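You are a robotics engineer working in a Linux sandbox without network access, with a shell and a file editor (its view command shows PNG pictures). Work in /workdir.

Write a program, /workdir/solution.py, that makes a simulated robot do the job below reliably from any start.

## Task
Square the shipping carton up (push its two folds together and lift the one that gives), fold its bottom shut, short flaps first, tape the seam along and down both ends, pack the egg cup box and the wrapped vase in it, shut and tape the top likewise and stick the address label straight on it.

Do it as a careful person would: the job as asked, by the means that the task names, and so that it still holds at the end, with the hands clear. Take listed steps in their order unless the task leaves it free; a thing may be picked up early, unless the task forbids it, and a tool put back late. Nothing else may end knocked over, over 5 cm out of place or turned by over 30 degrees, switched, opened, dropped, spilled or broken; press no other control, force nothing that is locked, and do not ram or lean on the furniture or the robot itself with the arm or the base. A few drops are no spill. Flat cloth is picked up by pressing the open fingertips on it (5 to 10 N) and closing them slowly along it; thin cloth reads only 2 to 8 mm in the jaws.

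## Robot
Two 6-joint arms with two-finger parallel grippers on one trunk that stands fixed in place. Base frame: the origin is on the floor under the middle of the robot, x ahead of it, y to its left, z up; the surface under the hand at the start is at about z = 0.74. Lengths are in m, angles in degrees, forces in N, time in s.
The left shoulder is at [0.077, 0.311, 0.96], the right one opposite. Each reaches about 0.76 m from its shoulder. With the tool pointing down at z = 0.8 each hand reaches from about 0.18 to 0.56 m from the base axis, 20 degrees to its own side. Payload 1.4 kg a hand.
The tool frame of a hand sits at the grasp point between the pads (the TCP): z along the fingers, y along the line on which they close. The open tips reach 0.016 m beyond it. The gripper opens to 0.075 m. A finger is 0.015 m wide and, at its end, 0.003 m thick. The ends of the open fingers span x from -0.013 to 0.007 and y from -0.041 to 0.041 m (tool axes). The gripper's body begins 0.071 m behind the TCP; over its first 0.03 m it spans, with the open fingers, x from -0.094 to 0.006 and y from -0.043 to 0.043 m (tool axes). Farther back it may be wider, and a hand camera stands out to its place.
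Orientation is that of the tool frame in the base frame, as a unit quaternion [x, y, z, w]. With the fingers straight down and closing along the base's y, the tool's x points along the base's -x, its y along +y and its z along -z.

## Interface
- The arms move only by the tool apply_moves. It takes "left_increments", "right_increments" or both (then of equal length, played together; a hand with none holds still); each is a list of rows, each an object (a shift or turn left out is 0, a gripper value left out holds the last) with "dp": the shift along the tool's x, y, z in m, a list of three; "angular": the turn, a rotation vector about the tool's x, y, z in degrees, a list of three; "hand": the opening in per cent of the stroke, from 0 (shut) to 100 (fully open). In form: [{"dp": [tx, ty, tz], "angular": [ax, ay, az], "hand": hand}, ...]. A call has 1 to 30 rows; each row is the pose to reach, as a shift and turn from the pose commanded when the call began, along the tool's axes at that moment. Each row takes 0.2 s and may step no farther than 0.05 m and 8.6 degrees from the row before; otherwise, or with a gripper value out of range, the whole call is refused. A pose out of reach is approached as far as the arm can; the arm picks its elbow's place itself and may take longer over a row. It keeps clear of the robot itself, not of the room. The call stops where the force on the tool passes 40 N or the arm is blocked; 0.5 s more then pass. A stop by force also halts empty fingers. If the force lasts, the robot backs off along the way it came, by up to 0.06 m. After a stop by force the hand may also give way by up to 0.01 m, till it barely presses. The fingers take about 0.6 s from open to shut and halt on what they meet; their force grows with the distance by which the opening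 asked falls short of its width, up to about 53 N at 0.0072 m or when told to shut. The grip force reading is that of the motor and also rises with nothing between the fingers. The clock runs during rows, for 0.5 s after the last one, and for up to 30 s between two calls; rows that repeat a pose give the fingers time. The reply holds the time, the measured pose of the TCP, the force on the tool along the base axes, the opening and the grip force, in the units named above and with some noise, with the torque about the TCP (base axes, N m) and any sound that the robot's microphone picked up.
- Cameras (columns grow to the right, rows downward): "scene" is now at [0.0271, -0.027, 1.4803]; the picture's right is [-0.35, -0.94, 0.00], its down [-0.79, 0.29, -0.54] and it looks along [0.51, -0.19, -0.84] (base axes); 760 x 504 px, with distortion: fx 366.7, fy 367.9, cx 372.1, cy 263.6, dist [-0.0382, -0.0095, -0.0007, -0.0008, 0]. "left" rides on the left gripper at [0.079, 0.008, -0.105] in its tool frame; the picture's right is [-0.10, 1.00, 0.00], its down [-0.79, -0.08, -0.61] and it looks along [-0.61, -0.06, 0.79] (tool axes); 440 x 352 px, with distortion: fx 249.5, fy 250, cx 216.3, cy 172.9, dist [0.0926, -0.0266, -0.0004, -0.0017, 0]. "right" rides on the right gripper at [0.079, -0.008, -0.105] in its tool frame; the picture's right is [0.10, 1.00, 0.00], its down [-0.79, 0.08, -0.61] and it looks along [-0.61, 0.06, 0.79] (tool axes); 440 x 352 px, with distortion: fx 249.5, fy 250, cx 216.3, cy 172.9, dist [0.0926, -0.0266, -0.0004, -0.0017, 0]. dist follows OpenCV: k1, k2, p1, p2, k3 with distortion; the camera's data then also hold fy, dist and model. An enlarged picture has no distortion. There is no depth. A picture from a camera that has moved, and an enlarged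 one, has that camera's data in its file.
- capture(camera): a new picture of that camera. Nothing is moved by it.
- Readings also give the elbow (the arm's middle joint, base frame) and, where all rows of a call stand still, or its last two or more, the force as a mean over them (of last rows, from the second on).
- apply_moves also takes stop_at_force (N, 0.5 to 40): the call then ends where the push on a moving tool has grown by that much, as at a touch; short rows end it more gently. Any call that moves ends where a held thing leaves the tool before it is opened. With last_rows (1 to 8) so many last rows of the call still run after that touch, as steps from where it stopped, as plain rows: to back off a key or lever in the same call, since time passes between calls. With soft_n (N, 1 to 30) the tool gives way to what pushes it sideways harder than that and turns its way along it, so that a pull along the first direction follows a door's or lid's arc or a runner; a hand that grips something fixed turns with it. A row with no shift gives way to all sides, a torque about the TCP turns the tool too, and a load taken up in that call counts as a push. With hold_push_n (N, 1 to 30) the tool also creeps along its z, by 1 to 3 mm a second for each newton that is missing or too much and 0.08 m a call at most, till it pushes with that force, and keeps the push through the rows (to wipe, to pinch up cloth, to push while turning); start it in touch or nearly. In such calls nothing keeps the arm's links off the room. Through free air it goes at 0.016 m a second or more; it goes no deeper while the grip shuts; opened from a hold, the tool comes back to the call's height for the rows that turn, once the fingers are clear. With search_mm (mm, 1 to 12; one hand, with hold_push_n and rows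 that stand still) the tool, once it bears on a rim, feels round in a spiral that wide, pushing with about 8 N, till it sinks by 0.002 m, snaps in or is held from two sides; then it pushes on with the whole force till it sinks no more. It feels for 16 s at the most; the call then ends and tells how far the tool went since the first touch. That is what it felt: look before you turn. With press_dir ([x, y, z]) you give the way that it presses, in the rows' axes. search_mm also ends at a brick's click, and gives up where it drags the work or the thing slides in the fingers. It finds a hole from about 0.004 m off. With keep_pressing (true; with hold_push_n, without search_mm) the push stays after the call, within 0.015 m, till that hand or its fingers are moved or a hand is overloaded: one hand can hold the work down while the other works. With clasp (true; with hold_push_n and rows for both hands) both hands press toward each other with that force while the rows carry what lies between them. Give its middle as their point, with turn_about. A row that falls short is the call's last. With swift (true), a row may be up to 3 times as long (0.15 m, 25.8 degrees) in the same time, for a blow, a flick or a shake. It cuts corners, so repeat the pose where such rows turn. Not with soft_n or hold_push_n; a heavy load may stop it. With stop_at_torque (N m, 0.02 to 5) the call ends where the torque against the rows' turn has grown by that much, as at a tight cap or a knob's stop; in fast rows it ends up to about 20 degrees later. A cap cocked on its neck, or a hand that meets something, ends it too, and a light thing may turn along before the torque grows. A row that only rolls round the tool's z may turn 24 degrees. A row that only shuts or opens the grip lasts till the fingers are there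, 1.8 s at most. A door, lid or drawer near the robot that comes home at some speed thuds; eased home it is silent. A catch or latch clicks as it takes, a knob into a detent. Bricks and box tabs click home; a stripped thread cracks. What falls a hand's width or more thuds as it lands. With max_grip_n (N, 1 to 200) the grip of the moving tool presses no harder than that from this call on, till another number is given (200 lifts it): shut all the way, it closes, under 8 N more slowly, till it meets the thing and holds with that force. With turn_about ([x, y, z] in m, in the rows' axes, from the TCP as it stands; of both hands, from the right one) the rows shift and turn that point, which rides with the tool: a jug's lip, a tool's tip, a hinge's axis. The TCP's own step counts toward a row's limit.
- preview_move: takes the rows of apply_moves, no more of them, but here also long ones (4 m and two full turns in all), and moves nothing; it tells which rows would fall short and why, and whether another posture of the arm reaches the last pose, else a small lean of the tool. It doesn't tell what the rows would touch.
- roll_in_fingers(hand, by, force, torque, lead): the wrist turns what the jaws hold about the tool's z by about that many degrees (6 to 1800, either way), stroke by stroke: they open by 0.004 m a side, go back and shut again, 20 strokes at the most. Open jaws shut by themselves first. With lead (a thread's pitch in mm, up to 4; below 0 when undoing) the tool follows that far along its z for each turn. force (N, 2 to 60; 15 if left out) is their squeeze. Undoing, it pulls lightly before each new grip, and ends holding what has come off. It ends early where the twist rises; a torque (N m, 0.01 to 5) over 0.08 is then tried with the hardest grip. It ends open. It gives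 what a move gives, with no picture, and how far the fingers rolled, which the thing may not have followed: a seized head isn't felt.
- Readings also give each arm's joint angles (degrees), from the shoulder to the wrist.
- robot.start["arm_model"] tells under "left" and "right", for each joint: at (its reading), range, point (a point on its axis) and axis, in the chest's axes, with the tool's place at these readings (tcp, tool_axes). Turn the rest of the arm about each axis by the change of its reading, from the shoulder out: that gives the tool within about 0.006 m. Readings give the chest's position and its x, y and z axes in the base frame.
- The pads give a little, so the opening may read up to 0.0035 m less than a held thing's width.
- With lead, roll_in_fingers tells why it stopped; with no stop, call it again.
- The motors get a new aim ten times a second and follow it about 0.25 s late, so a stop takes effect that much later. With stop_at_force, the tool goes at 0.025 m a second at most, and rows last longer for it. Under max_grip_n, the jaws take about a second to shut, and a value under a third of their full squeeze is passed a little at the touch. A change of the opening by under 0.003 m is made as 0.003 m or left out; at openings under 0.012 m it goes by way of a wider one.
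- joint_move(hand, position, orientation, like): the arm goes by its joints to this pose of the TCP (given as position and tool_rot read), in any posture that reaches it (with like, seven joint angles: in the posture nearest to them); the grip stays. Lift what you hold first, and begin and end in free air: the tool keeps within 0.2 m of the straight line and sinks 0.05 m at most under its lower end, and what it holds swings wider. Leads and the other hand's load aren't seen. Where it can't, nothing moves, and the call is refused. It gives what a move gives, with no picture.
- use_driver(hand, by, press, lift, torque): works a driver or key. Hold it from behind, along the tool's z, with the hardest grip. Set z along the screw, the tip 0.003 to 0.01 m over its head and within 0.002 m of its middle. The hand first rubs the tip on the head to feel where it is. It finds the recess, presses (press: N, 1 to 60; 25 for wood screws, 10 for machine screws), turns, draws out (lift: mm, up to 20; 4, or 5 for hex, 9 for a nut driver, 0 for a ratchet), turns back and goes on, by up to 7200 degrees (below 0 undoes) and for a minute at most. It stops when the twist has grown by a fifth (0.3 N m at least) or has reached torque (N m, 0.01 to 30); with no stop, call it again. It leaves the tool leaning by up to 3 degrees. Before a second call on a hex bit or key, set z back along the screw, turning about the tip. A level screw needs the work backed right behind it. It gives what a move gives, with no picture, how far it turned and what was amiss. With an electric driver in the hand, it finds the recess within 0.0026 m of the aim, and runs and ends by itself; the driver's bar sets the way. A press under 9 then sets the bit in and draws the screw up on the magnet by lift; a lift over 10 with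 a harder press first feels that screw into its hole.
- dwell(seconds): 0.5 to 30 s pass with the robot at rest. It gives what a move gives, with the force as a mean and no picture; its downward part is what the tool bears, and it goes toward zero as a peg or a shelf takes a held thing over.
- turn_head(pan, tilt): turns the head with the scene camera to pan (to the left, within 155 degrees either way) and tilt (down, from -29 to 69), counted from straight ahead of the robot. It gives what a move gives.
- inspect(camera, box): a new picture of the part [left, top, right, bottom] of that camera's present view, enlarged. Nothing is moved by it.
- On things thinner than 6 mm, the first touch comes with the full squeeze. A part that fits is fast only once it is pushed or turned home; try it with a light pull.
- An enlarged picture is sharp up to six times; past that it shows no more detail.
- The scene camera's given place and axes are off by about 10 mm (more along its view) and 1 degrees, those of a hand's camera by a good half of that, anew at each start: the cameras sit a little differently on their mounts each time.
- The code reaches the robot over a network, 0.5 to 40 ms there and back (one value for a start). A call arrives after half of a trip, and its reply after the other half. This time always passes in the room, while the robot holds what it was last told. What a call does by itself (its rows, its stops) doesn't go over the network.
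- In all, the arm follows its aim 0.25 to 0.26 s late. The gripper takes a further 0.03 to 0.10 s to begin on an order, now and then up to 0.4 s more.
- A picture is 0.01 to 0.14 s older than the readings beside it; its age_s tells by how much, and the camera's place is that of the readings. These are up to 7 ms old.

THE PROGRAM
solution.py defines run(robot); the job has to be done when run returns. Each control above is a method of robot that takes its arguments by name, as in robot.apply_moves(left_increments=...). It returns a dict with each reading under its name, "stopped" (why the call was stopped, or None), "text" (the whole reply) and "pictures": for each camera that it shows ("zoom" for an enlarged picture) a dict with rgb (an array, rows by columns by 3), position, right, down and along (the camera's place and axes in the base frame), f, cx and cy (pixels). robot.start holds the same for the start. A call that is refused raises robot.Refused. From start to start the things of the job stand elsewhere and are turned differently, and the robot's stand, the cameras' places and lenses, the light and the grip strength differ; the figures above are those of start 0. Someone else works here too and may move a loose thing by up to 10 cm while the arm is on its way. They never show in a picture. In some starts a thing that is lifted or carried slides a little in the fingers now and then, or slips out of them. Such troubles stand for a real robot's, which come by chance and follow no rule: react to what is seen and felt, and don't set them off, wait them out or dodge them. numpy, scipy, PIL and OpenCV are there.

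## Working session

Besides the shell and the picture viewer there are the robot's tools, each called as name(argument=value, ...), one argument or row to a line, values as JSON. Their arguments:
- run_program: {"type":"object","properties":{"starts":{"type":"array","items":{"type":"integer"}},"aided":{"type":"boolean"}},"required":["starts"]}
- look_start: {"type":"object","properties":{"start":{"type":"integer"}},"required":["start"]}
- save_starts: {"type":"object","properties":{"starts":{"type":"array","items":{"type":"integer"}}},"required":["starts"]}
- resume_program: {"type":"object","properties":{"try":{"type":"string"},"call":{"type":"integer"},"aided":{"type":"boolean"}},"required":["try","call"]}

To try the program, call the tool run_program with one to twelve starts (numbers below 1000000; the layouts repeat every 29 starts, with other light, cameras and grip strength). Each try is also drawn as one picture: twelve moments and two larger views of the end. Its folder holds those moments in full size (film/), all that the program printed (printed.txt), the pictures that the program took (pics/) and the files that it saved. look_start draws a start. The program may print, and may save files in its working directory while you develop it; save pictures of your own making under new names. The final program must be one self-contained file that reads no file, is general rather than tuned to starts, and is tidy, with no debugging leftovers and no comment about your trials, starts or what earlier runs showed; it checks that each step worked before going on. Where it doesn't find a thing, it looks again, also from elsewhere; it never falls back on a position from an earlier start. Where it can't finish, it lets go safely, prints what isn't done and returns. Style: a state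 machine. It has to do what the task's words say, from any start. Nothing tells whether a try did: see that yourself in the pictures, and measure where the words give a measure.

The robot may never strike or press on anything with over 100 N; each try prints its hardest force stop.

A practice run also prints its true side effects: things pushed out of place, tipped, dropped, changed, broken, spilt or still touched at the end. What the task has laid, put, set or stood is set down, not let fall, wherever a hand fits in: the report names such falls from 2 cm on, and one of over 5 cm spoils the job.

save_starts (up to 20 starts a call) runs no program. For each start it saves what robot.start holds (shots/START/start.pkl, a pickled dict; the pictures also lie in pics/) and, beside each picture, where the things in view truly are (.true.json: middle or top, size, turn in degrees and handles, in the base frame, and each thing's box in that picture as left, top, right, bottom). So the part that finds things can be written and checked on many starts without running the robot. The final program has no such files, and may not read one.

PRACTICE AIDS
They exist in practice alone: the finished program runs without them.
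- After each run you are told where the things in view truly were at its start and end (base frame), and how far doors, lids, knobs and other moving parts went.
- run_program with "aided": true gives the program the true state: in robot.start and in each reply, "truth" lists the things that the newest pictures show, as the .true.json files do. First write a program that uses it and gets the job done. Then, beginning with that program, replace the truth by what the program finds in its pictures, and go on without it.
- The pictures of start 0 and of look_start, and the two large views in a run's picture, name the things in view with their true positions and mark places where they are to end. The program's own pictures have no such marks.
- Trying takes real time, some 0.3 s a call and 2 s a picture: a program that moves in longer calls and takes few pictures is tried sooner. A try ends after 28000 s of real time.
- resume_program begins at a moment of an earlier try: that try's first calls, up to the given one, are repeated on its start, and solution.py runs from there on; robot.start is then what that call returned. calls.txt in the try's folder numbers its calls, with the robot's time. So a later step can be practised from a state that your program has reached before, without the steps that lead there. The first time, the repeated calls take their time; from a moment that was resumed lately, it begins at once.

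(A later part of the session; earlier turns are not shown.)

```bash
cd /workdir; ls; ls dev; wc -l dev/*.py
```

```text
dev
pics
runs
shots
solution.py
start0
tmp
__pycache__
clear.py
d.sh
dry.py
exp.py
kin.py
lib.py
lib_old.py
mont.py
ms.sh
steps0.py
steps1.py
stiff.py
vis.py
   14 dev/clear.py
   28 dev/dry.py
   14 dev/exp.py
   42 dev/kin.py
  237 dev/lib.py
  162 dev/lib_old.py
   11 dev/mont.py
  175 dev/steps0.py
  124 dev/steps1.py
   11 dev/stiff.py
   14 dev/vis.py
  832 total
```

```bash
cd /workdir; cat dev/lib.py
```

```text
import numpy as np, json, pickle, os, time
from scipy.spatial.transform import Rotation as Rot
np.set_printoptions(precision=4,suppress=True,linewidth=170)
X,Y,Z=np.eye(3)
TABLE=0.74
def unit(v):
    v=np.asarray(v,float); return v/np.linalg.norm(v)
def rot(axis,deg):
    a=unit(axis); t=np.radians(deg)
    K=np.array([[0,-a[2],a[1]],[a[2],0,-a[0]],[-a[1],a[0],0]])
    return np.eye(3)+np.sin(t)*K+(1-np.cos(t))*K@K
def rotvec(R): return np.degrees(Rot.from_matrix(R).as_rotvec())
def frame(z,y=None,x=None):
    z=unit(z)
    if y is not None:
        y=unit(np.asarray(y,float)-z*(z@y)); return np.column_stack([np.cross(y,z),y,z])
    x=unit(np.asarray(x,float)-z*(z@x)); return np.column_stack([x,np.cross(z,x),z])
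def heading(deg): return np.array([np.cos(np.radians(deg)),np.sin(np.radians(deg)),0.])
def aim(az,down,roll=0):
    "tool z at azimuth az, pitched down; roll 0: jaws level, camera below/behind"
    return rot(Z,az)@rot(Y,down)@rot(X,roll)@np.array([[0,0,1.],[0,1,0],[-1,0,0]])
def wrap(a): return (a+180)%360-180
LO=np.array([-148,-88,2,-88,2,-118.]); HI=np.array([173,118,175,88,178,118.])
class Kin:
    "q: base yaw (ccw), shoulder, elbow, pitch, wrist yaw (ccw, 0 straight), roll"
    lo=np.array([-140,-88,2,-88,-88,-118.]); hi=np.array([140,118,175,88,88,118.])
    U,F,FO,WL,TL,TO,SO=0.264,0.245,0.06,0.074,0.1664,0.044,0.02
    def __init__(s,hand):
        s.sg=1 if hand=='left' else -1
        s.base=np.array([0.06,0.3*s.sg,0.96])
    def from_reading(s,j):
        return np.array([-s.sg*j[0],j[1],j[3],j[4],s.sg*(j[5]-90),-s.sg*j[6]])
    def chain(s,q):
        R=rot(Z,q[0]); sh=s.base+R@[s.SO,0,0]
        R=R@rot(Y,q[1]); el=sh+R@[0,0,s.U]
        R=R@rot(Y,q[2]-90); w1=el+R@[s.F,0,s.FO]
        R=R@rot(Y,q[3]); w2=w1+R@[s.WL,0,0]; up=R[:,2]
        R=R@rot(Z,q[4])@rot(X,q[5]); p=w2+R@[s.TL,0,-s.TO]
        return p,R@np.array([[0,0,1.],[0,1,0],[-1,0,0]]),(sh,el,w1,w2,up)
    def fk(s,q): return s.chain(q)[:2]
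    def ik(s,p,R):
        w=p-s.TL*R[:,2]-s.TO*R[:,0]-s.base
        q0=np.degrees(np.arctan2(w[1],w[0])); M=rot(Z,-q0)@R
        z=M[:,2]; q4=np.degrees(np.arcsin(np.clip(z[1],-1,1))); pit=np.degrees(np.arctan2(-z[2],z[0]))
        if pit<-120: pit+=360
        y=rot(Z,-q4)@rot(Y,-pit)@M[:,1]; q5=np.degrees(np.arctan2(y[2],y[1]))
        a=np.hypot(w[0],w[1])-s.SO-s.WL*np.cos(np.radians(pit)); b=w[2]+s.WL*np.sin(np.radians(pit))
        d=np.hypot(a,b); f=np.hypot(s.F,s.FO)
        c=(d*d-s.U**2-f*f)/(2*s.U*f)
        if abs(c)>1: return None
        e=np.arccos(c)
        q1=np.degrees(np.arctan2(a,b)-np.arctan2(f*np.sin(e),s.U+f*c)); q2=np.degrees(e+np.arctan2(s.FO,s.F))
        return np.array([q0,q1,q2,pit-(q1+q2-90),q4,q5])
    def margin(s,p,R):
        q=s.ik(p,R)
        if q is None: return -90.
        lo=s.lo.copy(); lo[2]=25
        return float(min((q-lo).min(),(s.hi-q).min()))

STIFF=np.radians([80,80,80,10,10,10.])
FRICTION=np.array([0.2,1.0,0.7,0.8,0.75,0.75])
TCP=np.zeros(3); TIP=np.array([0,0,0.016])
class Goal:
    "tool point `at` to p, tool axes R, pushing there with force push"
    def __init__(s,p=None,R=None,grip=None,push=(0,0,0),at=TCP):
        s.p=None if p is None else np.array(p,float); s.R=R; s.grip=grip; s.push=None if push is None else np.array(push,float); s.at=np.array(at,float)
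class Hand(Kin):
    def __init__(s,name):
        super().__init__(name); s.name=name; s.grip=100.; s.weight=0.; s.com=np.zeros(3); s.way=np.zeros(6); s.bias=np.zeros(6); s.wrench=np.zeros(6)
    def read(s,r):
        n=s.name
        s.p=np.array(r[n+'_position']); s.R=Rot.from_quat(r[n+'_tool_rot']).as_matrix()
        s.force=np.array(r[n+'_ft_force']); s.torque=np.array(r[n+'_wrist_torque']); s.width=r[n+'_width']
        s.q=s.from_reading(r[n+'_joint angles']); s.gf=r[n+'_grasp_force']
    def sync(s):
        s.cp,s.cR=s.p.copy(),s.R.copy(); s.wp,s.wR=s.p.copy(),s.R.copy(); s.wrench=np.zeros(6); s.way=np.zeros(6); s.bias=np.zeros(6)
    def at(s,pt): return s.p+s.R@pt
    def aimed(s,pt): return s.wp+s.wR@pt
    def jac(s,q):
        p,R,(sh,el,w1,w2,up)=s.chain(q); side=rot(Z,q[0])@Y
        ax=np.array([Z,side,side,side,up,R[:,2]]); pt=np.array([s.base,sh,el,w1,w2,w2])
        return np.vstack([np.cross(ax,p-pt).T,ax.T])
    def offset(s,q,R,wrench):
        lift=s.weight*Z
        return s.jac(q).T@(wrench+np.r_[lift,np.cross(R@s.com,lift)])/STIFF
    def observe(s,gain=0.8,bearing=False):
        "split the joints' lag into friction and load, and start the next move from where they are"
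        lag=s.ik(s.cp,s.cR)-s.q-s.offset(s.q,s.R,s.wrench); step=s.q-getattr(s,'before',s.q)
        if not getattr(s,'short',False): step=np.where(np.abs(s.way)>0.99,s.way,0)
        change=np.where(np.abs(step)>0.3,gain*(lag-FRICTION*np.sign(step)-s.bias),np.clip(s.bias,lag-FRICTION,lag+FRICTION)-s.bias)
        if bearing and np.abs(s.wrench).max()>0:
            give=s.jac(s.q).T@s.wrench/STIFF; extra=give*((give*STIFF)@change)/((give*STIFF)@give); change=change-extra; lag=lag-extra
        s.bias=s.bias+change
        s.way=np.clip((lag-s.bias)/FRICTION,-1,1); s.origin=s.q; s.before=s.q; s.short=True
    def felt(s):
        "force and torque that the tool exerts, from how far the joints trail"
        tau=STIFF*(s.ik(s.cp,s.cR)-s.q-FRICTION*s.way-s.offset(s.q,s.R,np.zeros(6)))
        return np.linalg.solve(s.jac(s.q).T,tau)
def slerp(A,B,t): return Rot.from_rotvec(Rot.from_matrix(B@A.T).as_rotvec()*t).as_matrix()@A
def angle(A,B): return float(np.linalg.norm(rotvec(A@B.T)))
class Bot:
    def __init__(s,robot,state=None):
        s.r=robot; s.L=Hand('left'); s.R=Hand('right'); s.n=0; s.truth={}; s.mem={}
        if state is None:
            s.take(robot.start); s.L.sync(); s.R.sync()
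        else:
            s.__dict__.update(pickle.load(open(state,'rb'))); s.take(robot.start)
    def save(s,name):
        pickle.dump({k:v for k,v in s.__dict__.items() if k not in('r','last')},open(f'{name}.state','wb')); print('CHECKPOINT',name,'call',s.n)
    def take(s,r):
        s.last=r
        if 'left_position' in r: s.L.read(r); s.R.read(r); s.t=r['time_s']
        for line in r.get('text','').splitlines():
            if any(k in line.lower() for k in('sound','heard','microphone')): print('  ~',line[:200])
        for t in r.get('truth') or []: s.truth[t['name']]=t
        return r
    def call(s,name,**k):
        s.n+=1
        return s.take(getattr(s.r,name)(**k))
    def move(s,*legs,speed=0.15,turn=35,swing=False,**opt):
        "legs: dicts hand -> Goal, played one after the other"
        hands=[h for h in(s.L,s.R) if any(h in leg for leg in legs)]
        rows={h:[] for h in hands}
        for leg in legs:
            spans={}; n=1
            for h in hands:
                g=leg.get(h) or Goal(push=None)
                R1=h.wR if g.R is None else g.R; a0=h.aimed(g.at); a1=a0 if g.p is None else g.p; p1=a1-R1@g.at
                w1=h.wrench if g.push is None else np.r_[g.push,np.cross(R1@g.at,g.push)]
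                q0,q1=h.ik(h.wp,h.wR),h.ik(p1,R1)
                if q1 is None: raise RuntimeError('unreachable %s %s'%(h.name,p1))
                n=max(n,np.linalg.norm(p1-h.wp)/(0.2*speed),np.linalg.norm(a1-a0)/(0.2*speed),angle(R1,h.wR)/(0.2*turn),np.abs(w1-h.wrench)[:3].max()/4)
                if swing: n=max(n,np.abs(q1-q0).max()/(0.2*turn))
                spans[h]=(g,R1,a0,a1,p1,w1,q0,q1)
            n=int(np.ceil(n-1e-6))
            for h,(g,R1,a0,a1,p1,w1,q0,q1) in spans.items():
                last=q0 if getattr(h,'origin',None) is None else h.origin; h.origin=None
                for i in range(1,n+1):
                    t=i/n
                    if swing: q=q0+(q1-q0)*t; R=h.fk(q)[1]
                    else:
                        R=slerp(h.wR,R1,t); q=h.ik(a0+(a1-a0)*t-R@g.at,R)
                        if q is None: raise RuntimeError('unreachable on the way %s'%h.name)
                    h.way=np.clip(h.way+(q-last)/0.4,-1,1); last=q
                    qc=q+h.offset(q,R,h.wrench+(w1-h.wrench)*t)+FRICTION*h.way+h.bias
                    lo=h.lo+1; lo[2]=20
                    if (qc<lo).any() or (qc>h.hi-1).any(): print('!! limit',h.name,np.round(qc))
                    rows[h].append((np.clip(qc,lo,h.hi-1),g.grip))
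                h.wp,h.wR,h.wrench=p1,R1,w1
        return s.send(rows,**opt)
    def send(s,rows,**opt):
        hands=list(rows); prev={h:h.ik(h.cp,h.cR) for h in hands}; poses={h:[] for h in hands}
        for i in range(len(rows[hands[0]])):
            k=1
            for h in hands:
                (pa,Ra),(pb,Rb)=h.fk(prev[h]),h.fk(rows[h][i][0])
                k=max(k,int(np.ceil(max(np.linalg.norm(pb-pa)/0.046,angle(Ra,Rb)/8))))
            for h in hands:
                q,grip=rows[h][i]
                poses[h]+=[(*h.fk(prev[h]+(q-prev[h])*j/k),grip) for j in range(1,k+1)]; prev[h]=q
        for i in range(0,len(poses[hands[0]]),30):
            k={}
            for h in hands:
                inc=k[h.name+'_increments']=[]
                for p,R,grip in poses[h][i:i+30]:
                    inc.append({'dp':(h.cR.T@(p-h.cp)).tolist(),'angular':rotvec(h.cR.T@R).tolist()})
                    if grip is not None: inc[-1]['hand']=h.grip=float(grip)
            for h in hands: h.before=h.q
            r=s.call('apply_moves',**k,**opt)
            for h in hands: h.short=len(poses[h])-i<=6
            for h in hands: h.cp,h.cR=poses[h][i:i+30][-1][:2]
            if r['stopped']:
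                print('STOP',r['stopped'])
                for h in hands: h.sync()
                return False
        return True
    def go(s,h,*a,speed=0.15,turn=35,swing=False,opt={},**k): return s.move({h:Goal(*a,**k)},speed=speed,turn=turn,swing=swing,**opt)
    def fly(s,h,*a,**k): return s.go(h,*a,speed=0.22,turn=40,swing=True,**k)
    def jaws(s,h,g,**opt): return s.move({h:Goal(grip=g,push=None)},**opt)
    def settle(s,*hands,n=3,tol=0.003):
        for i in range(n):
            off=[h for h in hands if np.linalg.norm(h.wp-h.p)>tol or angle(h.wR,h.R)>1.5]
            if not off: break
            for h in off: h.observe()
            s.move({h:Goal(push=None) for h in off})
    def pic(s,cam): return s.call('capture',camera=cam)['pictures'][cam]
    def zoom(s,cam,P,size,ref):
        d=np.array(P)-ref['position']; z=d@ref['along']; H,W=ref['shape']
        u,v=ref['cx']+ref['f']*(d@ref['right'])/z,ref['cy']+ref['f']*(d@ref['down'])/z
        w=min(size*ref['f']/z,W); hh=w*H/W
        u=np.clip(u,w/2,W-w/2); v=np.clip(v,hh/2,H-hh/2)
        return s.call('inspect',camera=cam,box=[int(u-w/2),int(v-hh/2),int(u+w/2),int(v+hh/2)])['pictures']['zoom']
    def head(s,pan,tilt):
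        s.call('turn_head',pan=pan,tilt=tilt); p=s.pic('scene'); s.ref={k:v for k,v in p.items() if k!='rgb'}; s.ref['shape']=p['rgb'].shape[:2]; return p
    def look(s,P,size=0.5): return s.zoom('scene',P,size,s.ref)
    def show(s,*hs,tag=''):
        for h in hs: print(f'[{s.n}]{tag} {h.name[0]}',np.round(h.p,3),'d',np.round((h.p-h.wp)*1000).astype(int),np.round(rotvec(h.R@h.wR.T)).astype(int),'F',h.force,'w',h.width)
def _snap(s,name,P,size=0.5):
    import cv2
    p=s.look(P,size); cv2.imwrite(f's{s.n:03d}_{name}.png',p['rgb'][:,:,::-1]); return p
def _hsnap(s,name,cam):
    import cv2
    p=s.pic(cam); cv2.imwrite(f's{s.n:03d}_{name}.png',p['rgb'][::-1,::-1,::-1]); return p
def _tr(s,n):
    t=s.truth.get(n); return None if t is None else {k:t[k] for k in('centre','yaw','tilt','foot_top_z','handles','size') if k in t}
def _angles(s):
    return ' '.join(n.replace('shipping carton ','').replace(' flap','').replace('bottom','B').replace('top','T')+'=%d'%t['now'] for n,t in sorted(s.truth.items()) if 'now' in t and any(k in n for k in s.mem.get('watch',('bottom','left wall'))))
Bot.snap=_snap; Bot.hsnap=_hsnap; Bot.tr=_tr; Bot.angles=_angles

def steep(h,p,roll=0,az=None,most=90,room=12,at=TIP):
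    "steepest tool pose with joint room at point p"
    p=np.array(p,float); d=p-h.base; a=np.degrees(np.arctan2(d[1],d[0])) if az is None else az
    for down in range(most,0,-3):
        R=aim(a,down,roll)
        if h.margin(p-R@at,R)>=room: return R
    raise RuntimeError('no pose')
def _hzoom(s,name,cam,P,size):
    import cv2
    p=s.pic(cam); ref={k:v for k,v in p.items() if k!='rgb'}; ref['shape']=p['rgb'].shape[:2]
    p=s.zoom(cam,P,size,ref); cv2.imwrite(f's{s.n:03d}_{name}.png',p['rgb'][::-1,::-1,::-1]); return p
Bot.hzoom=_hzoom
def _track(s,*legs,gain=0.8,tol=0.005,tries=1,each=None,bearing=False,**k):
    "play the legs one call each, taking up what the joints trail"
    for leg in legs:
        for i in range(tries):
            for h in leg: h.observe(gain,bearing)
            if not s.move(leg,**k): return False
            if all(np.linalg.norm(h.at(g.at)-h.aimed(g.at))<tol for h,g in leg.items()): break
        if each: each()
    return True
Bot.track=_track
def _pushing(h):
    "force at the tip that explains the joints' lag"
    J=h.jac(h.q); r=h.R@TIP; Jt=J[:3]+np.cross(J[3:].T,r).T
    lag=h.ik(h.cp,h.cR)-h.q-h.offset(h.q,h.R,np.zeros(6))-FRICTION*h.way
    return np.linalg.lstsq(Jt.T/STIFF[:,None],lag,rcond=None)[0]
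Hand.pushing=_pushing
```

```bash
cd /workdir; cat dev/steps0.py
```

```text
from lib import *
def carton(b):
    t=b.truth['shipping carton']; return np.array(t['centre']),t['yaw']
def shift_item(b,name,to,yaw_to):
    L=b.L; t=b.truth[name]; c=np.array(t['centre'])
    def pose(p,yaw):
        best=None
        for lean in range(-50,51,5):
            for sg in(1,-1):
                y=sg*heading(yaw+90); R=frame(rot(y,lean)@-Z,y=y); m=min(L.margin(p,R),L.margin(p+0.08*Z,R))
                if m>10 and (best is None or abs(lean)<best[0]): best=(abs(lean),R)
        return best[1]
    R=pose(c,t['yaw'])
    b.fly(L,c+0.09*Z,R,100); b.go(L,c+0.004*Z); b.show(L); b.jaws(L,0,max_grip_n=20); b.show(L)
    if not b.go(L,c+0.08*Z) or L.width<0.03 and L.gf>0:
        b.jaws(L,100); b.go(L,c+0.12*Z); b.go(L,[0.35,0.4,0.95]); b.look(c,0.5); return shift_item(b,name,to,yaw_to)
    R2=rot(Z,yaw_to)@R
    b.go(L,np.r_[to,c[2]+0.08],R2); b.go(L,np.r_[to,c[2]+0.002],speed=0.08); b.jaws(L,100,max_grip_n=200); b.go(L,np.r_[to,c[2]+0.09])
def gun_frame(b):
    t=b.truth['red tape gun']; u=-heading(t['yaw']); v=np.cross(Z,u)
    return np.array(t['centre'])-0.035*u-0.009*v,u,v
def fetch_gun(b,lean=42,at=0.1,deep=0.012):
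    R=b.R; o,u,v=gun_frame(b)
    M=frame(-Z*np.cos(np.radians(lean))+v*np.sin(np.radians(lean)),x=-u); p=o+at*u+0.026*v+deep*M[:,2]
    b.mem['gun_home']=(p,M)
    b.fly(R,p-0.04*M[:,2]+0.08*Z,M,70); b.go(R,p-0.03*M[:,2]+0.02*Z); b.go(R,p,speed=0.05); b.show(R)
    b.jaws(R,0,max_grip_n=200); b.show(R)
    R.weight=3.7; R.com=np.array([at-0.012,-0.018,0.005])
    b.go(R,p+0.14*Z-0.04*M[:,2],speed=0.08); b.show(R)
    b.mem['roller']=np.array([at+0.106,0.035,-deep])
def gun_pose(az,alpha):
    "tool axes with the gun plane upright, tool pointing along az, handle leaning toward travel"
    return aim(az,0,-alpha)
def tube(b):
    "fold A, ex, ey, opening angle of a tube lying on its front wall"
    t=b.truth['shipping carton']; ex=heading(t['yaw']); A=np.array(t['centre'])-0.1*ex; A[2]=TABLE
    return A,ex,np.cross(Z,ex),b.truth['shipping carton left wall']['now'],t['yaw']
def sin(a): return np.sin(np.radians(a))
def cos(a): return np.cos(np.radians(a))
def overfold(b,top=122,log=True):
    L,R=b.L,b.R; A,ex,ey,th0,yaw=tube(b); B=A+0.202*ex+0.002*Z
    ML=rot(ey,-58)@aim(yaw+90,62,0); MR=rot(ey,8)@aim(yaw+90,52,0)
    FACE=np.array([-0.003,0.010,-0.014]); EDGE=np.array([-0.003,0.003,0.016])
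    def push(th,gap=0,k=1):
        w=cos(th)*ex+sin(th)*Z; r=0.143 if th<77 else 0.113
        d=unit(0.2*ex+r*w); tau=min(0.4,0.009*(th-th0)+0.05); F=-k*d*tau/(r*np.linalg.norm(np.cross(w,d)))
        return Goal(B+r*w+gap*ex,MR,0,push=F,at=FACE if th<77 else EDGE)
    g=push(th0,0.03,0)
    b.move({L:Goal(A-0.04*ex+0.1*Z,ML,0,at=EDGE),R:Goal(g.p+0.08*Z,MR,0,at=FACE)},swing=True,speed=0.22,turn=40)
    b.move({L:Goal(A-0.015*ex+0.015*Z,at=EDGE),R:g}); b.settle(L,R)
    b.go(L,A-0.012*ex,at=EDGE,speed=0.03); b.go(L,at=EDGE,push=-8*Z)
    def rep(th):
        if log: b.snap(f'o{th}',A+0.08*ex+0.05*Z,0.55); print(th,tube(b)[3],tube(b)[0],b.truth['shipping carton']['tilt'],R.force,R.at(EDGE)-R.aimed(EDGE))
    B=B-0.012*ex
    b.move({R:push(th0)},speed=0.05); rep(int(th0))
    b.move(*[{R:push(t)} for t in range(int(th0)+10,96,10)],speed=0.08); rep(90)
    b.move(*[{R:push(t)} for t in(100,110,top)],speed=0.08); rep(top)
    b.move(*[{R:push(t,0,f)} for t,f in((105,0.6),(90,0.3),(78,0))],{R:push(78,0.05,0),L:Goal(A-0.06*ex+0.03*Z,at=EDGE)},speed=0.08)
    b.go(L,A-0.14*ex+0.2*Z,aim(0,70),at=EDGE,swing=True); rep(0)
def shove(b,to):
    L=b.L; A,ex,ey,th0,yaw=tube(b); M=rot(ey,-15)@aim(-90,90,0); to=np.r_[to,TABLE]; turn=rot(Z,-90-yaw)
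    M=rot(Z,yaw+90)@aim(-90,60,180)
    b.fly(L,A-0.05*ex+0.1*Z,M,100,at=TIP); b.go(L,A-0.02*ex+0.018*Z,at=TIP); b.go(L,A+0.01*ex+0.018*Z,at=TIP,speed=0.06)
    b.go(L,to+0.008*(turn@ex)+0.018*Z,turn@M,at=TIP,speed=0.08); b.go(L,to+0.05*Y+0.05*Z,at=TIP)
def vfold(b,top=137,hold=20):
    L,R=b.L,b.R; A,ex,ey,th0,yaw=tube(b); B=A+0.202*ex+0.002*Z
    ML=rot(ey,-58)@aim(yaw+90,62,0); EDGE=np.array([-0.003,0.003,0.016]); half=0.022
    def push(th,gap=0,k=1):
        w=cos(th)*ex+sin(th)*Z; C=B+0.142*w; be=th/2; d=-cos(be)*ex-sin(be)*Z
        fd=-unit(0.2*ex+0.14*w) if th<100 else -cos(fb:=min(88,42+1.5*(th-100)))*ex-sin(fb)*Z
        tau=min(0.45,0.009*(th-th0)+0.05); F=k*fd*tau/(0.14*np.linalg.norm(np.cross(w,fd)))
        return Goal(C+(half*cos(be)/sin(be)-gap)*d,rot(ey,90-be)@aim(yaw+90,78,0),2*half/0.075*100,push=F,at=TIP)
    g=push(th0,0.06,0)
    b.move({L:Goal(A-0.04*ex+0.06*Z,ML,0,at=EDGE),R:Goal(g.p+0.05*Z,g.R,g.grip,at=TIP)},swing=True,speed=0.22,turn=40)
    b.move({L:Goal(A-0.015*ex+0.015*Z,at=EDGE),R:g}); b.settle(L,R)
    b.go(L,A-0.012*ex,at=EDGE,speed=0.03); b.go(L,at=EDGE,push=-8*Z)
    def rep(th):
        b.snap(f'v{th}',A+0.08*ex+0.05*Z,0.55); print(th,tube(b)[3],tube(b)[0],b.truth['shipping carton']['tilt'],R.force,R.at(TIP)-R.aimed(TIP))
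    B=B-0.012*ex
    b.move({R:push(th0)},speed=0.05); rep(int(th0))
    b.move(*[{R:push(t)} for t in np.linspace(th0,118,6)[1:]],speed=0.08); rep(118)
    b.move({R:push(126),L:Goal(A-0.014*ex+0.004*Z,at=EDGE)},{R:push(132),L:Goal(A-0.08*ex+0.01*Z,at=EDGE)},{R:push(top),L:Goal(A-0.14*ex+0.03*Z,at=EDGE)},speed=0.1)
    b.go(R,push=-20*Z-1.5*ex,at=TIP); [b.call("dwell",seconds=min(30,hold-t)) for t in range(0,hold,30)]
    rep(top)
    b.move(*[{R:push(t,0,f)} for t,f in((132,0.6),(120,0.3),(105,0))],{R:push(95,0.06,0)},speed=0.08); rep(0)
def turn_box(b,c,yaw,far,to,yaw_to,g=24,f=9,dbg=True):
    "pinch the short walls at c, `far` before the edge that stays down; roll the near end up; set down over `to`"
    L,R=b.L,b.R; c=np.array(c,float); h0=c[2]-TABLE; to=np.r_[to,TABLE+far]
    def leg(c,yaw,pitch,gap=0,f=0):
        ex=heading(yaw); u=cos(pitch)*np.cross(Z,ex)-sin(pitch)*Z; out={}
        for h,n in((L,ex),(R,-ex)):
            out[h]=Goal(c-(0.105+gap)*n,frame(sin(g)*u+cos(g)*n,x=-u),0,push=f*n+(f>0)*0.3*Z,at=TIP)
        return out
    b.move(leg(c+0.1*Z,yaw,50,0.04),swing=True,speed=0.22,turn=40); b.move(leg(c,yaw,35,0.03)); b.settle(L,R)
    b.move(leg(c,yaw,35),leg(c,yaw,35,0,f),speed=0.04); b.show(L,R)
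    r=np.hypot(far,h0); a0=np.degrees(np.arctan2(h0,far))
    for part in((10,20,30,45),(60,75,90)):
        b.move(*[leg(np.r_[(c+(to-c)*a/90)[:2],TABLE+r*sin(a0+a)+0.004],yaw+(yaw_to-yaw)*a/90,35+a*0.92,0,f) for a in part],speed=0.08,turn=25)
        if dbg: b.show(L,R); b.snap('turn',to,0.7); print(b.tr('shipping carton'))
    b.move(leg(to-0.003*Z,yaw_to,118,0,f),leg(to,yaw_to,118),leg(to,yaw_to,118,0.03),speed=0.04); b.move(leg(to+0.03*Z,yaw_to,80,0.08))
    b.snap('down',to,0.7); print(b.tr('shipping carton'),b.angles())
def stand_up(b,to=(0.42,0.0),dbg=True):
    R=b.R; A,ex,ey,th,yaw=tube(b); top=A+(0.1+0.14*cos(th))*ex+(0.14*sin(th)+0.0035)*Z
    p0=top-0.105*ey+0.018*ex; p1=np.array([to[0]+0.071,to[1]-0.018,0]); M0=aim(yaw+90+50,0,-90)
    def pose(a,bend,dz=0):
        t=a/90; y=yaw+(-90-yaw)*t; p=p0+(p1-p0)*t; p[2]=TABLE+np.hypot(0.228,0.143)*sin(32.1+a)+dz
        return Goal(p,rot(-heading(y),a+bend)@rot(Z,y-yaw)@M0)
    g=pose(0,22,0.006); back=-0.06*ey+0.018*Z
    b.go(b.L,[0.35,0.35,0.95],aim(0,70),swing=True)
    b.fly(R,g.p+back+0.06*ex+0.04*Z,rot(-ex,12)@g.R,60); b.go(R,g.p+0.75*back+0.03*ex,rot(-ex,8)@g.R); b.settle(R); b.go(R,g.p,g.R,speed=0.06); b.settle(R); b.show(R)
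    b.jaws(R,0,max_grip_n=25); b.show(R); b.snap('pinch',top,0.6); R.weight=0.6
    for part in((10,20,30,45),(60,75,90)):
        b.move(*[{R:pose(a,max(12,22-a/3))} for a in part],speed=0.08,turn=25)
        if dbg: b.show(R); b.snap('turn',top,0.7); print(b.tr('shipping carton'))
    R.weight=0; b.move({R:pose(90,0,-0.003)},speed=0.04); b.jaws(R,50,max_grip_n=200); b.go(R,R.wp-0.07*R.wR[:,2]); b.go(R,[0.35,-0.25,1.0],aim(0,60),swing=True)
    b.snap('down',top,0.7); print(b.tr('shipping carton'),b.angles())
def box(b):
    "centre of a standing carton on the table, long axis pointing right"
    l,r=(np.array(b.truth[f'shipping carton {s} wall']['centre']) for s in('left','right'))
    ex=unit((r-l)*[1,1,0]); ex=ex if ex[1]<0 else -ex; c=(l+r)/2; top=c[2]+0.055; c[2]=TABLE
    return c,ex,np.cross(Z,ex),top,np.degrees(np.arctan2(ex[1],ex[0]))
def short_flaps(b,last=150,hold=15,r=0.045):
    L,R=b.L,b.R; c,ex,ey,top,yaw=box(b)
    def leg(ph,f=0,gap=0,dz=0):
        out={}; pitch=np.interp(ph,[0,90,130],[40,55,60])
        for h,n,off in((L,ex,-0.004),(R,-ex,0.004)):
            w=sin(ph)*n+cos(ph)*Z; d=cos(ph)*n-sin(ph)*Z; p=c-0.1*n+off*ey; p[2]=top+dz
            M=frame((cos(pitch)*n-sin(pitch)*Z)*cos(14)+ey*sin(14),x=-sin(pitch)*n-cos(pitch)*Z)
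            out[h]=Goal(p+r*w-(0.004+gap)*d,M,0,push=f*d,at=[0.003,0,0.016])
        return out
    def rep(t): b.snap(t,c+0.15*Z,0.55); print(t,b.angles(),box(b)[0]); b.show(L,R); print(L.pushing(),R.pushing())
    b.move(leg(0,0,0.05,0.04),swing=True,speed=0.22,turn=40); b.move(leg(0,0,0.02)); b.settle(L,R)
    b.move(leg(0),speed=0.04)
    b.track(leg(10,1),leg(20,1.5),leg(30,2),leg(45,2),speed=0.04); rep('s45')
    b.track(leg(60,2.5),leg(75,3),leg(90,3),speed=0.04); rep('s90')
    b.track(leg(105,3),leg(120,3.5),leg(135,4),speed=0.04); rep('s135')
    b.track(leg(last,4.5),leg(last,4.5),speed=0.04); rep('slast'); b.call('dwell',seconds=hold); rep('sheld')
    L.bias*=0; R.bias*=0
    b.move(leg(130,2),leg(110,1),leg(90,0),leg(70,0,0.02),leg(30,0,0.05,0.04),speed=0.08); rep('sfree')
def long_flaps(b,hold=10):
    L,R=b.L,b.R; c,ex,ey,top,yaw=box(b)
    def on(x,z,f=0):
        out={}; ph=max(0,np.degrees(np.arctan2(x,z)))
        for h,n,az,s,thick in((L,-ey,yaw,0.004,0.005*cos(ph)),(R,ey,yaw+180-30,0,0)):
            p=c+(x-0.075-thick)*n+s*ex; p[2]=top+0.003+z
            out[h]=Goal(p,aim(az,35),0,push=f*(cos(ph)*n-sin(ph)*Z),at=TIP)
        return out
    def rep(t='l'):
        b.snap(t,c+0.15*Z,0.55); c2,e2,n2,_,y2=box(b); print(t,b.angles(),c2,round(y2),'tilt',b.truth['shipping carton']['tilt'],*[np.round([(h.at(TIP)-c2)@n2,h.at(TIP)[2]-top],3) for h in(L,R)],L.pushing().round(1),R.pushing().round(1))
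    L.bias*=0; R.bias*=0
    b.move(on(-0.03,0.09),speed=0.15,turn=40); b.move(on(-0.025,0.046)); b.settle(L,R)
    b.track(on(-0.01,0.046),on(0,0.046),speed=0.04)
    arc=[(0.008,0.046,3),(0.02,0.045,5),(0.032,0.041,5.5),(0.043,0.032,5.5),(0.05,0.022,5.5),(0.053,0.011,5.5),(0.053,0.002,6)]
    b.track(*[on(*k) for k in arc],speed=0.04,tries=2,each=rep)
    b.move(on(0.053,0,8)); rep()
    b.call('dwell',seconds=hold)
    L.bias*=0; R.bias*=0
    b.move(*[on(*k) for k in((0.05,0.012,2),(0.045,0.03,0),(0.035,0.07))],speed=0.08); b.move({L:Goal(L.wp-0.13*ex+0.02*Z),R:Goal(R.wp+0.15*ex+0.03*Z)}); rep('lfree')
def roller_in_hand(b):
    R=b.R; t=b.truth['red tape gun']; c=R.R.T@(np.array(t['centre'])-R.p); h=R.R.T@(np.array(t['handles'][0])-R.p)
    u=unit((h-c)*[1,0,1]); return c-0.141*u+0.052*Y,u,c,h
def hold_seam(b,at,f=14,first=True):
    L=b.L; c,ex,ey,top,yaw=b.mem['box']; p=c+at*ex; p[2]=top+0.004; M=aim(yaw,50)
    if first:
        b.go(L,p+0.07*Z-0.03*ex,M,60,at=TIP); b.go(L,p+0.04*Z,at=TIP); b.settle(L)
    b.go(L,p+0.02*Z,at=TIP,speed=0.05); b.go(L,p,at=TIP,push=-f*Z,speed=0.04)
def taper(b):
    "goal maker: roller centre at (s along ex, z over the top), lean, push (toward travel, down)"
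    c,ex,ey,top,yaw=b.mem['box']; rl,u=b.mem['roller'],b.mem['u']; G=frame(np.cross(-u,Y),y=Y)
    def at(s,z,alpha=0,ft=0,fd=0,side=0):
        p=c+s*ex+side*ey; p[2]=top+0.001+z
        return Goal(p,gun_pose(yaw+90,alpha)@G.T,push=-ft*ex-fd*Z,at=rl)
    def where():
        d=b.R.at(rl)-c; return np.round([d@ex,d[2]+TABLE-top,d@ey],3),np.round(rotvec(b.R.R@b.R.wR.T))
    return at,where
```

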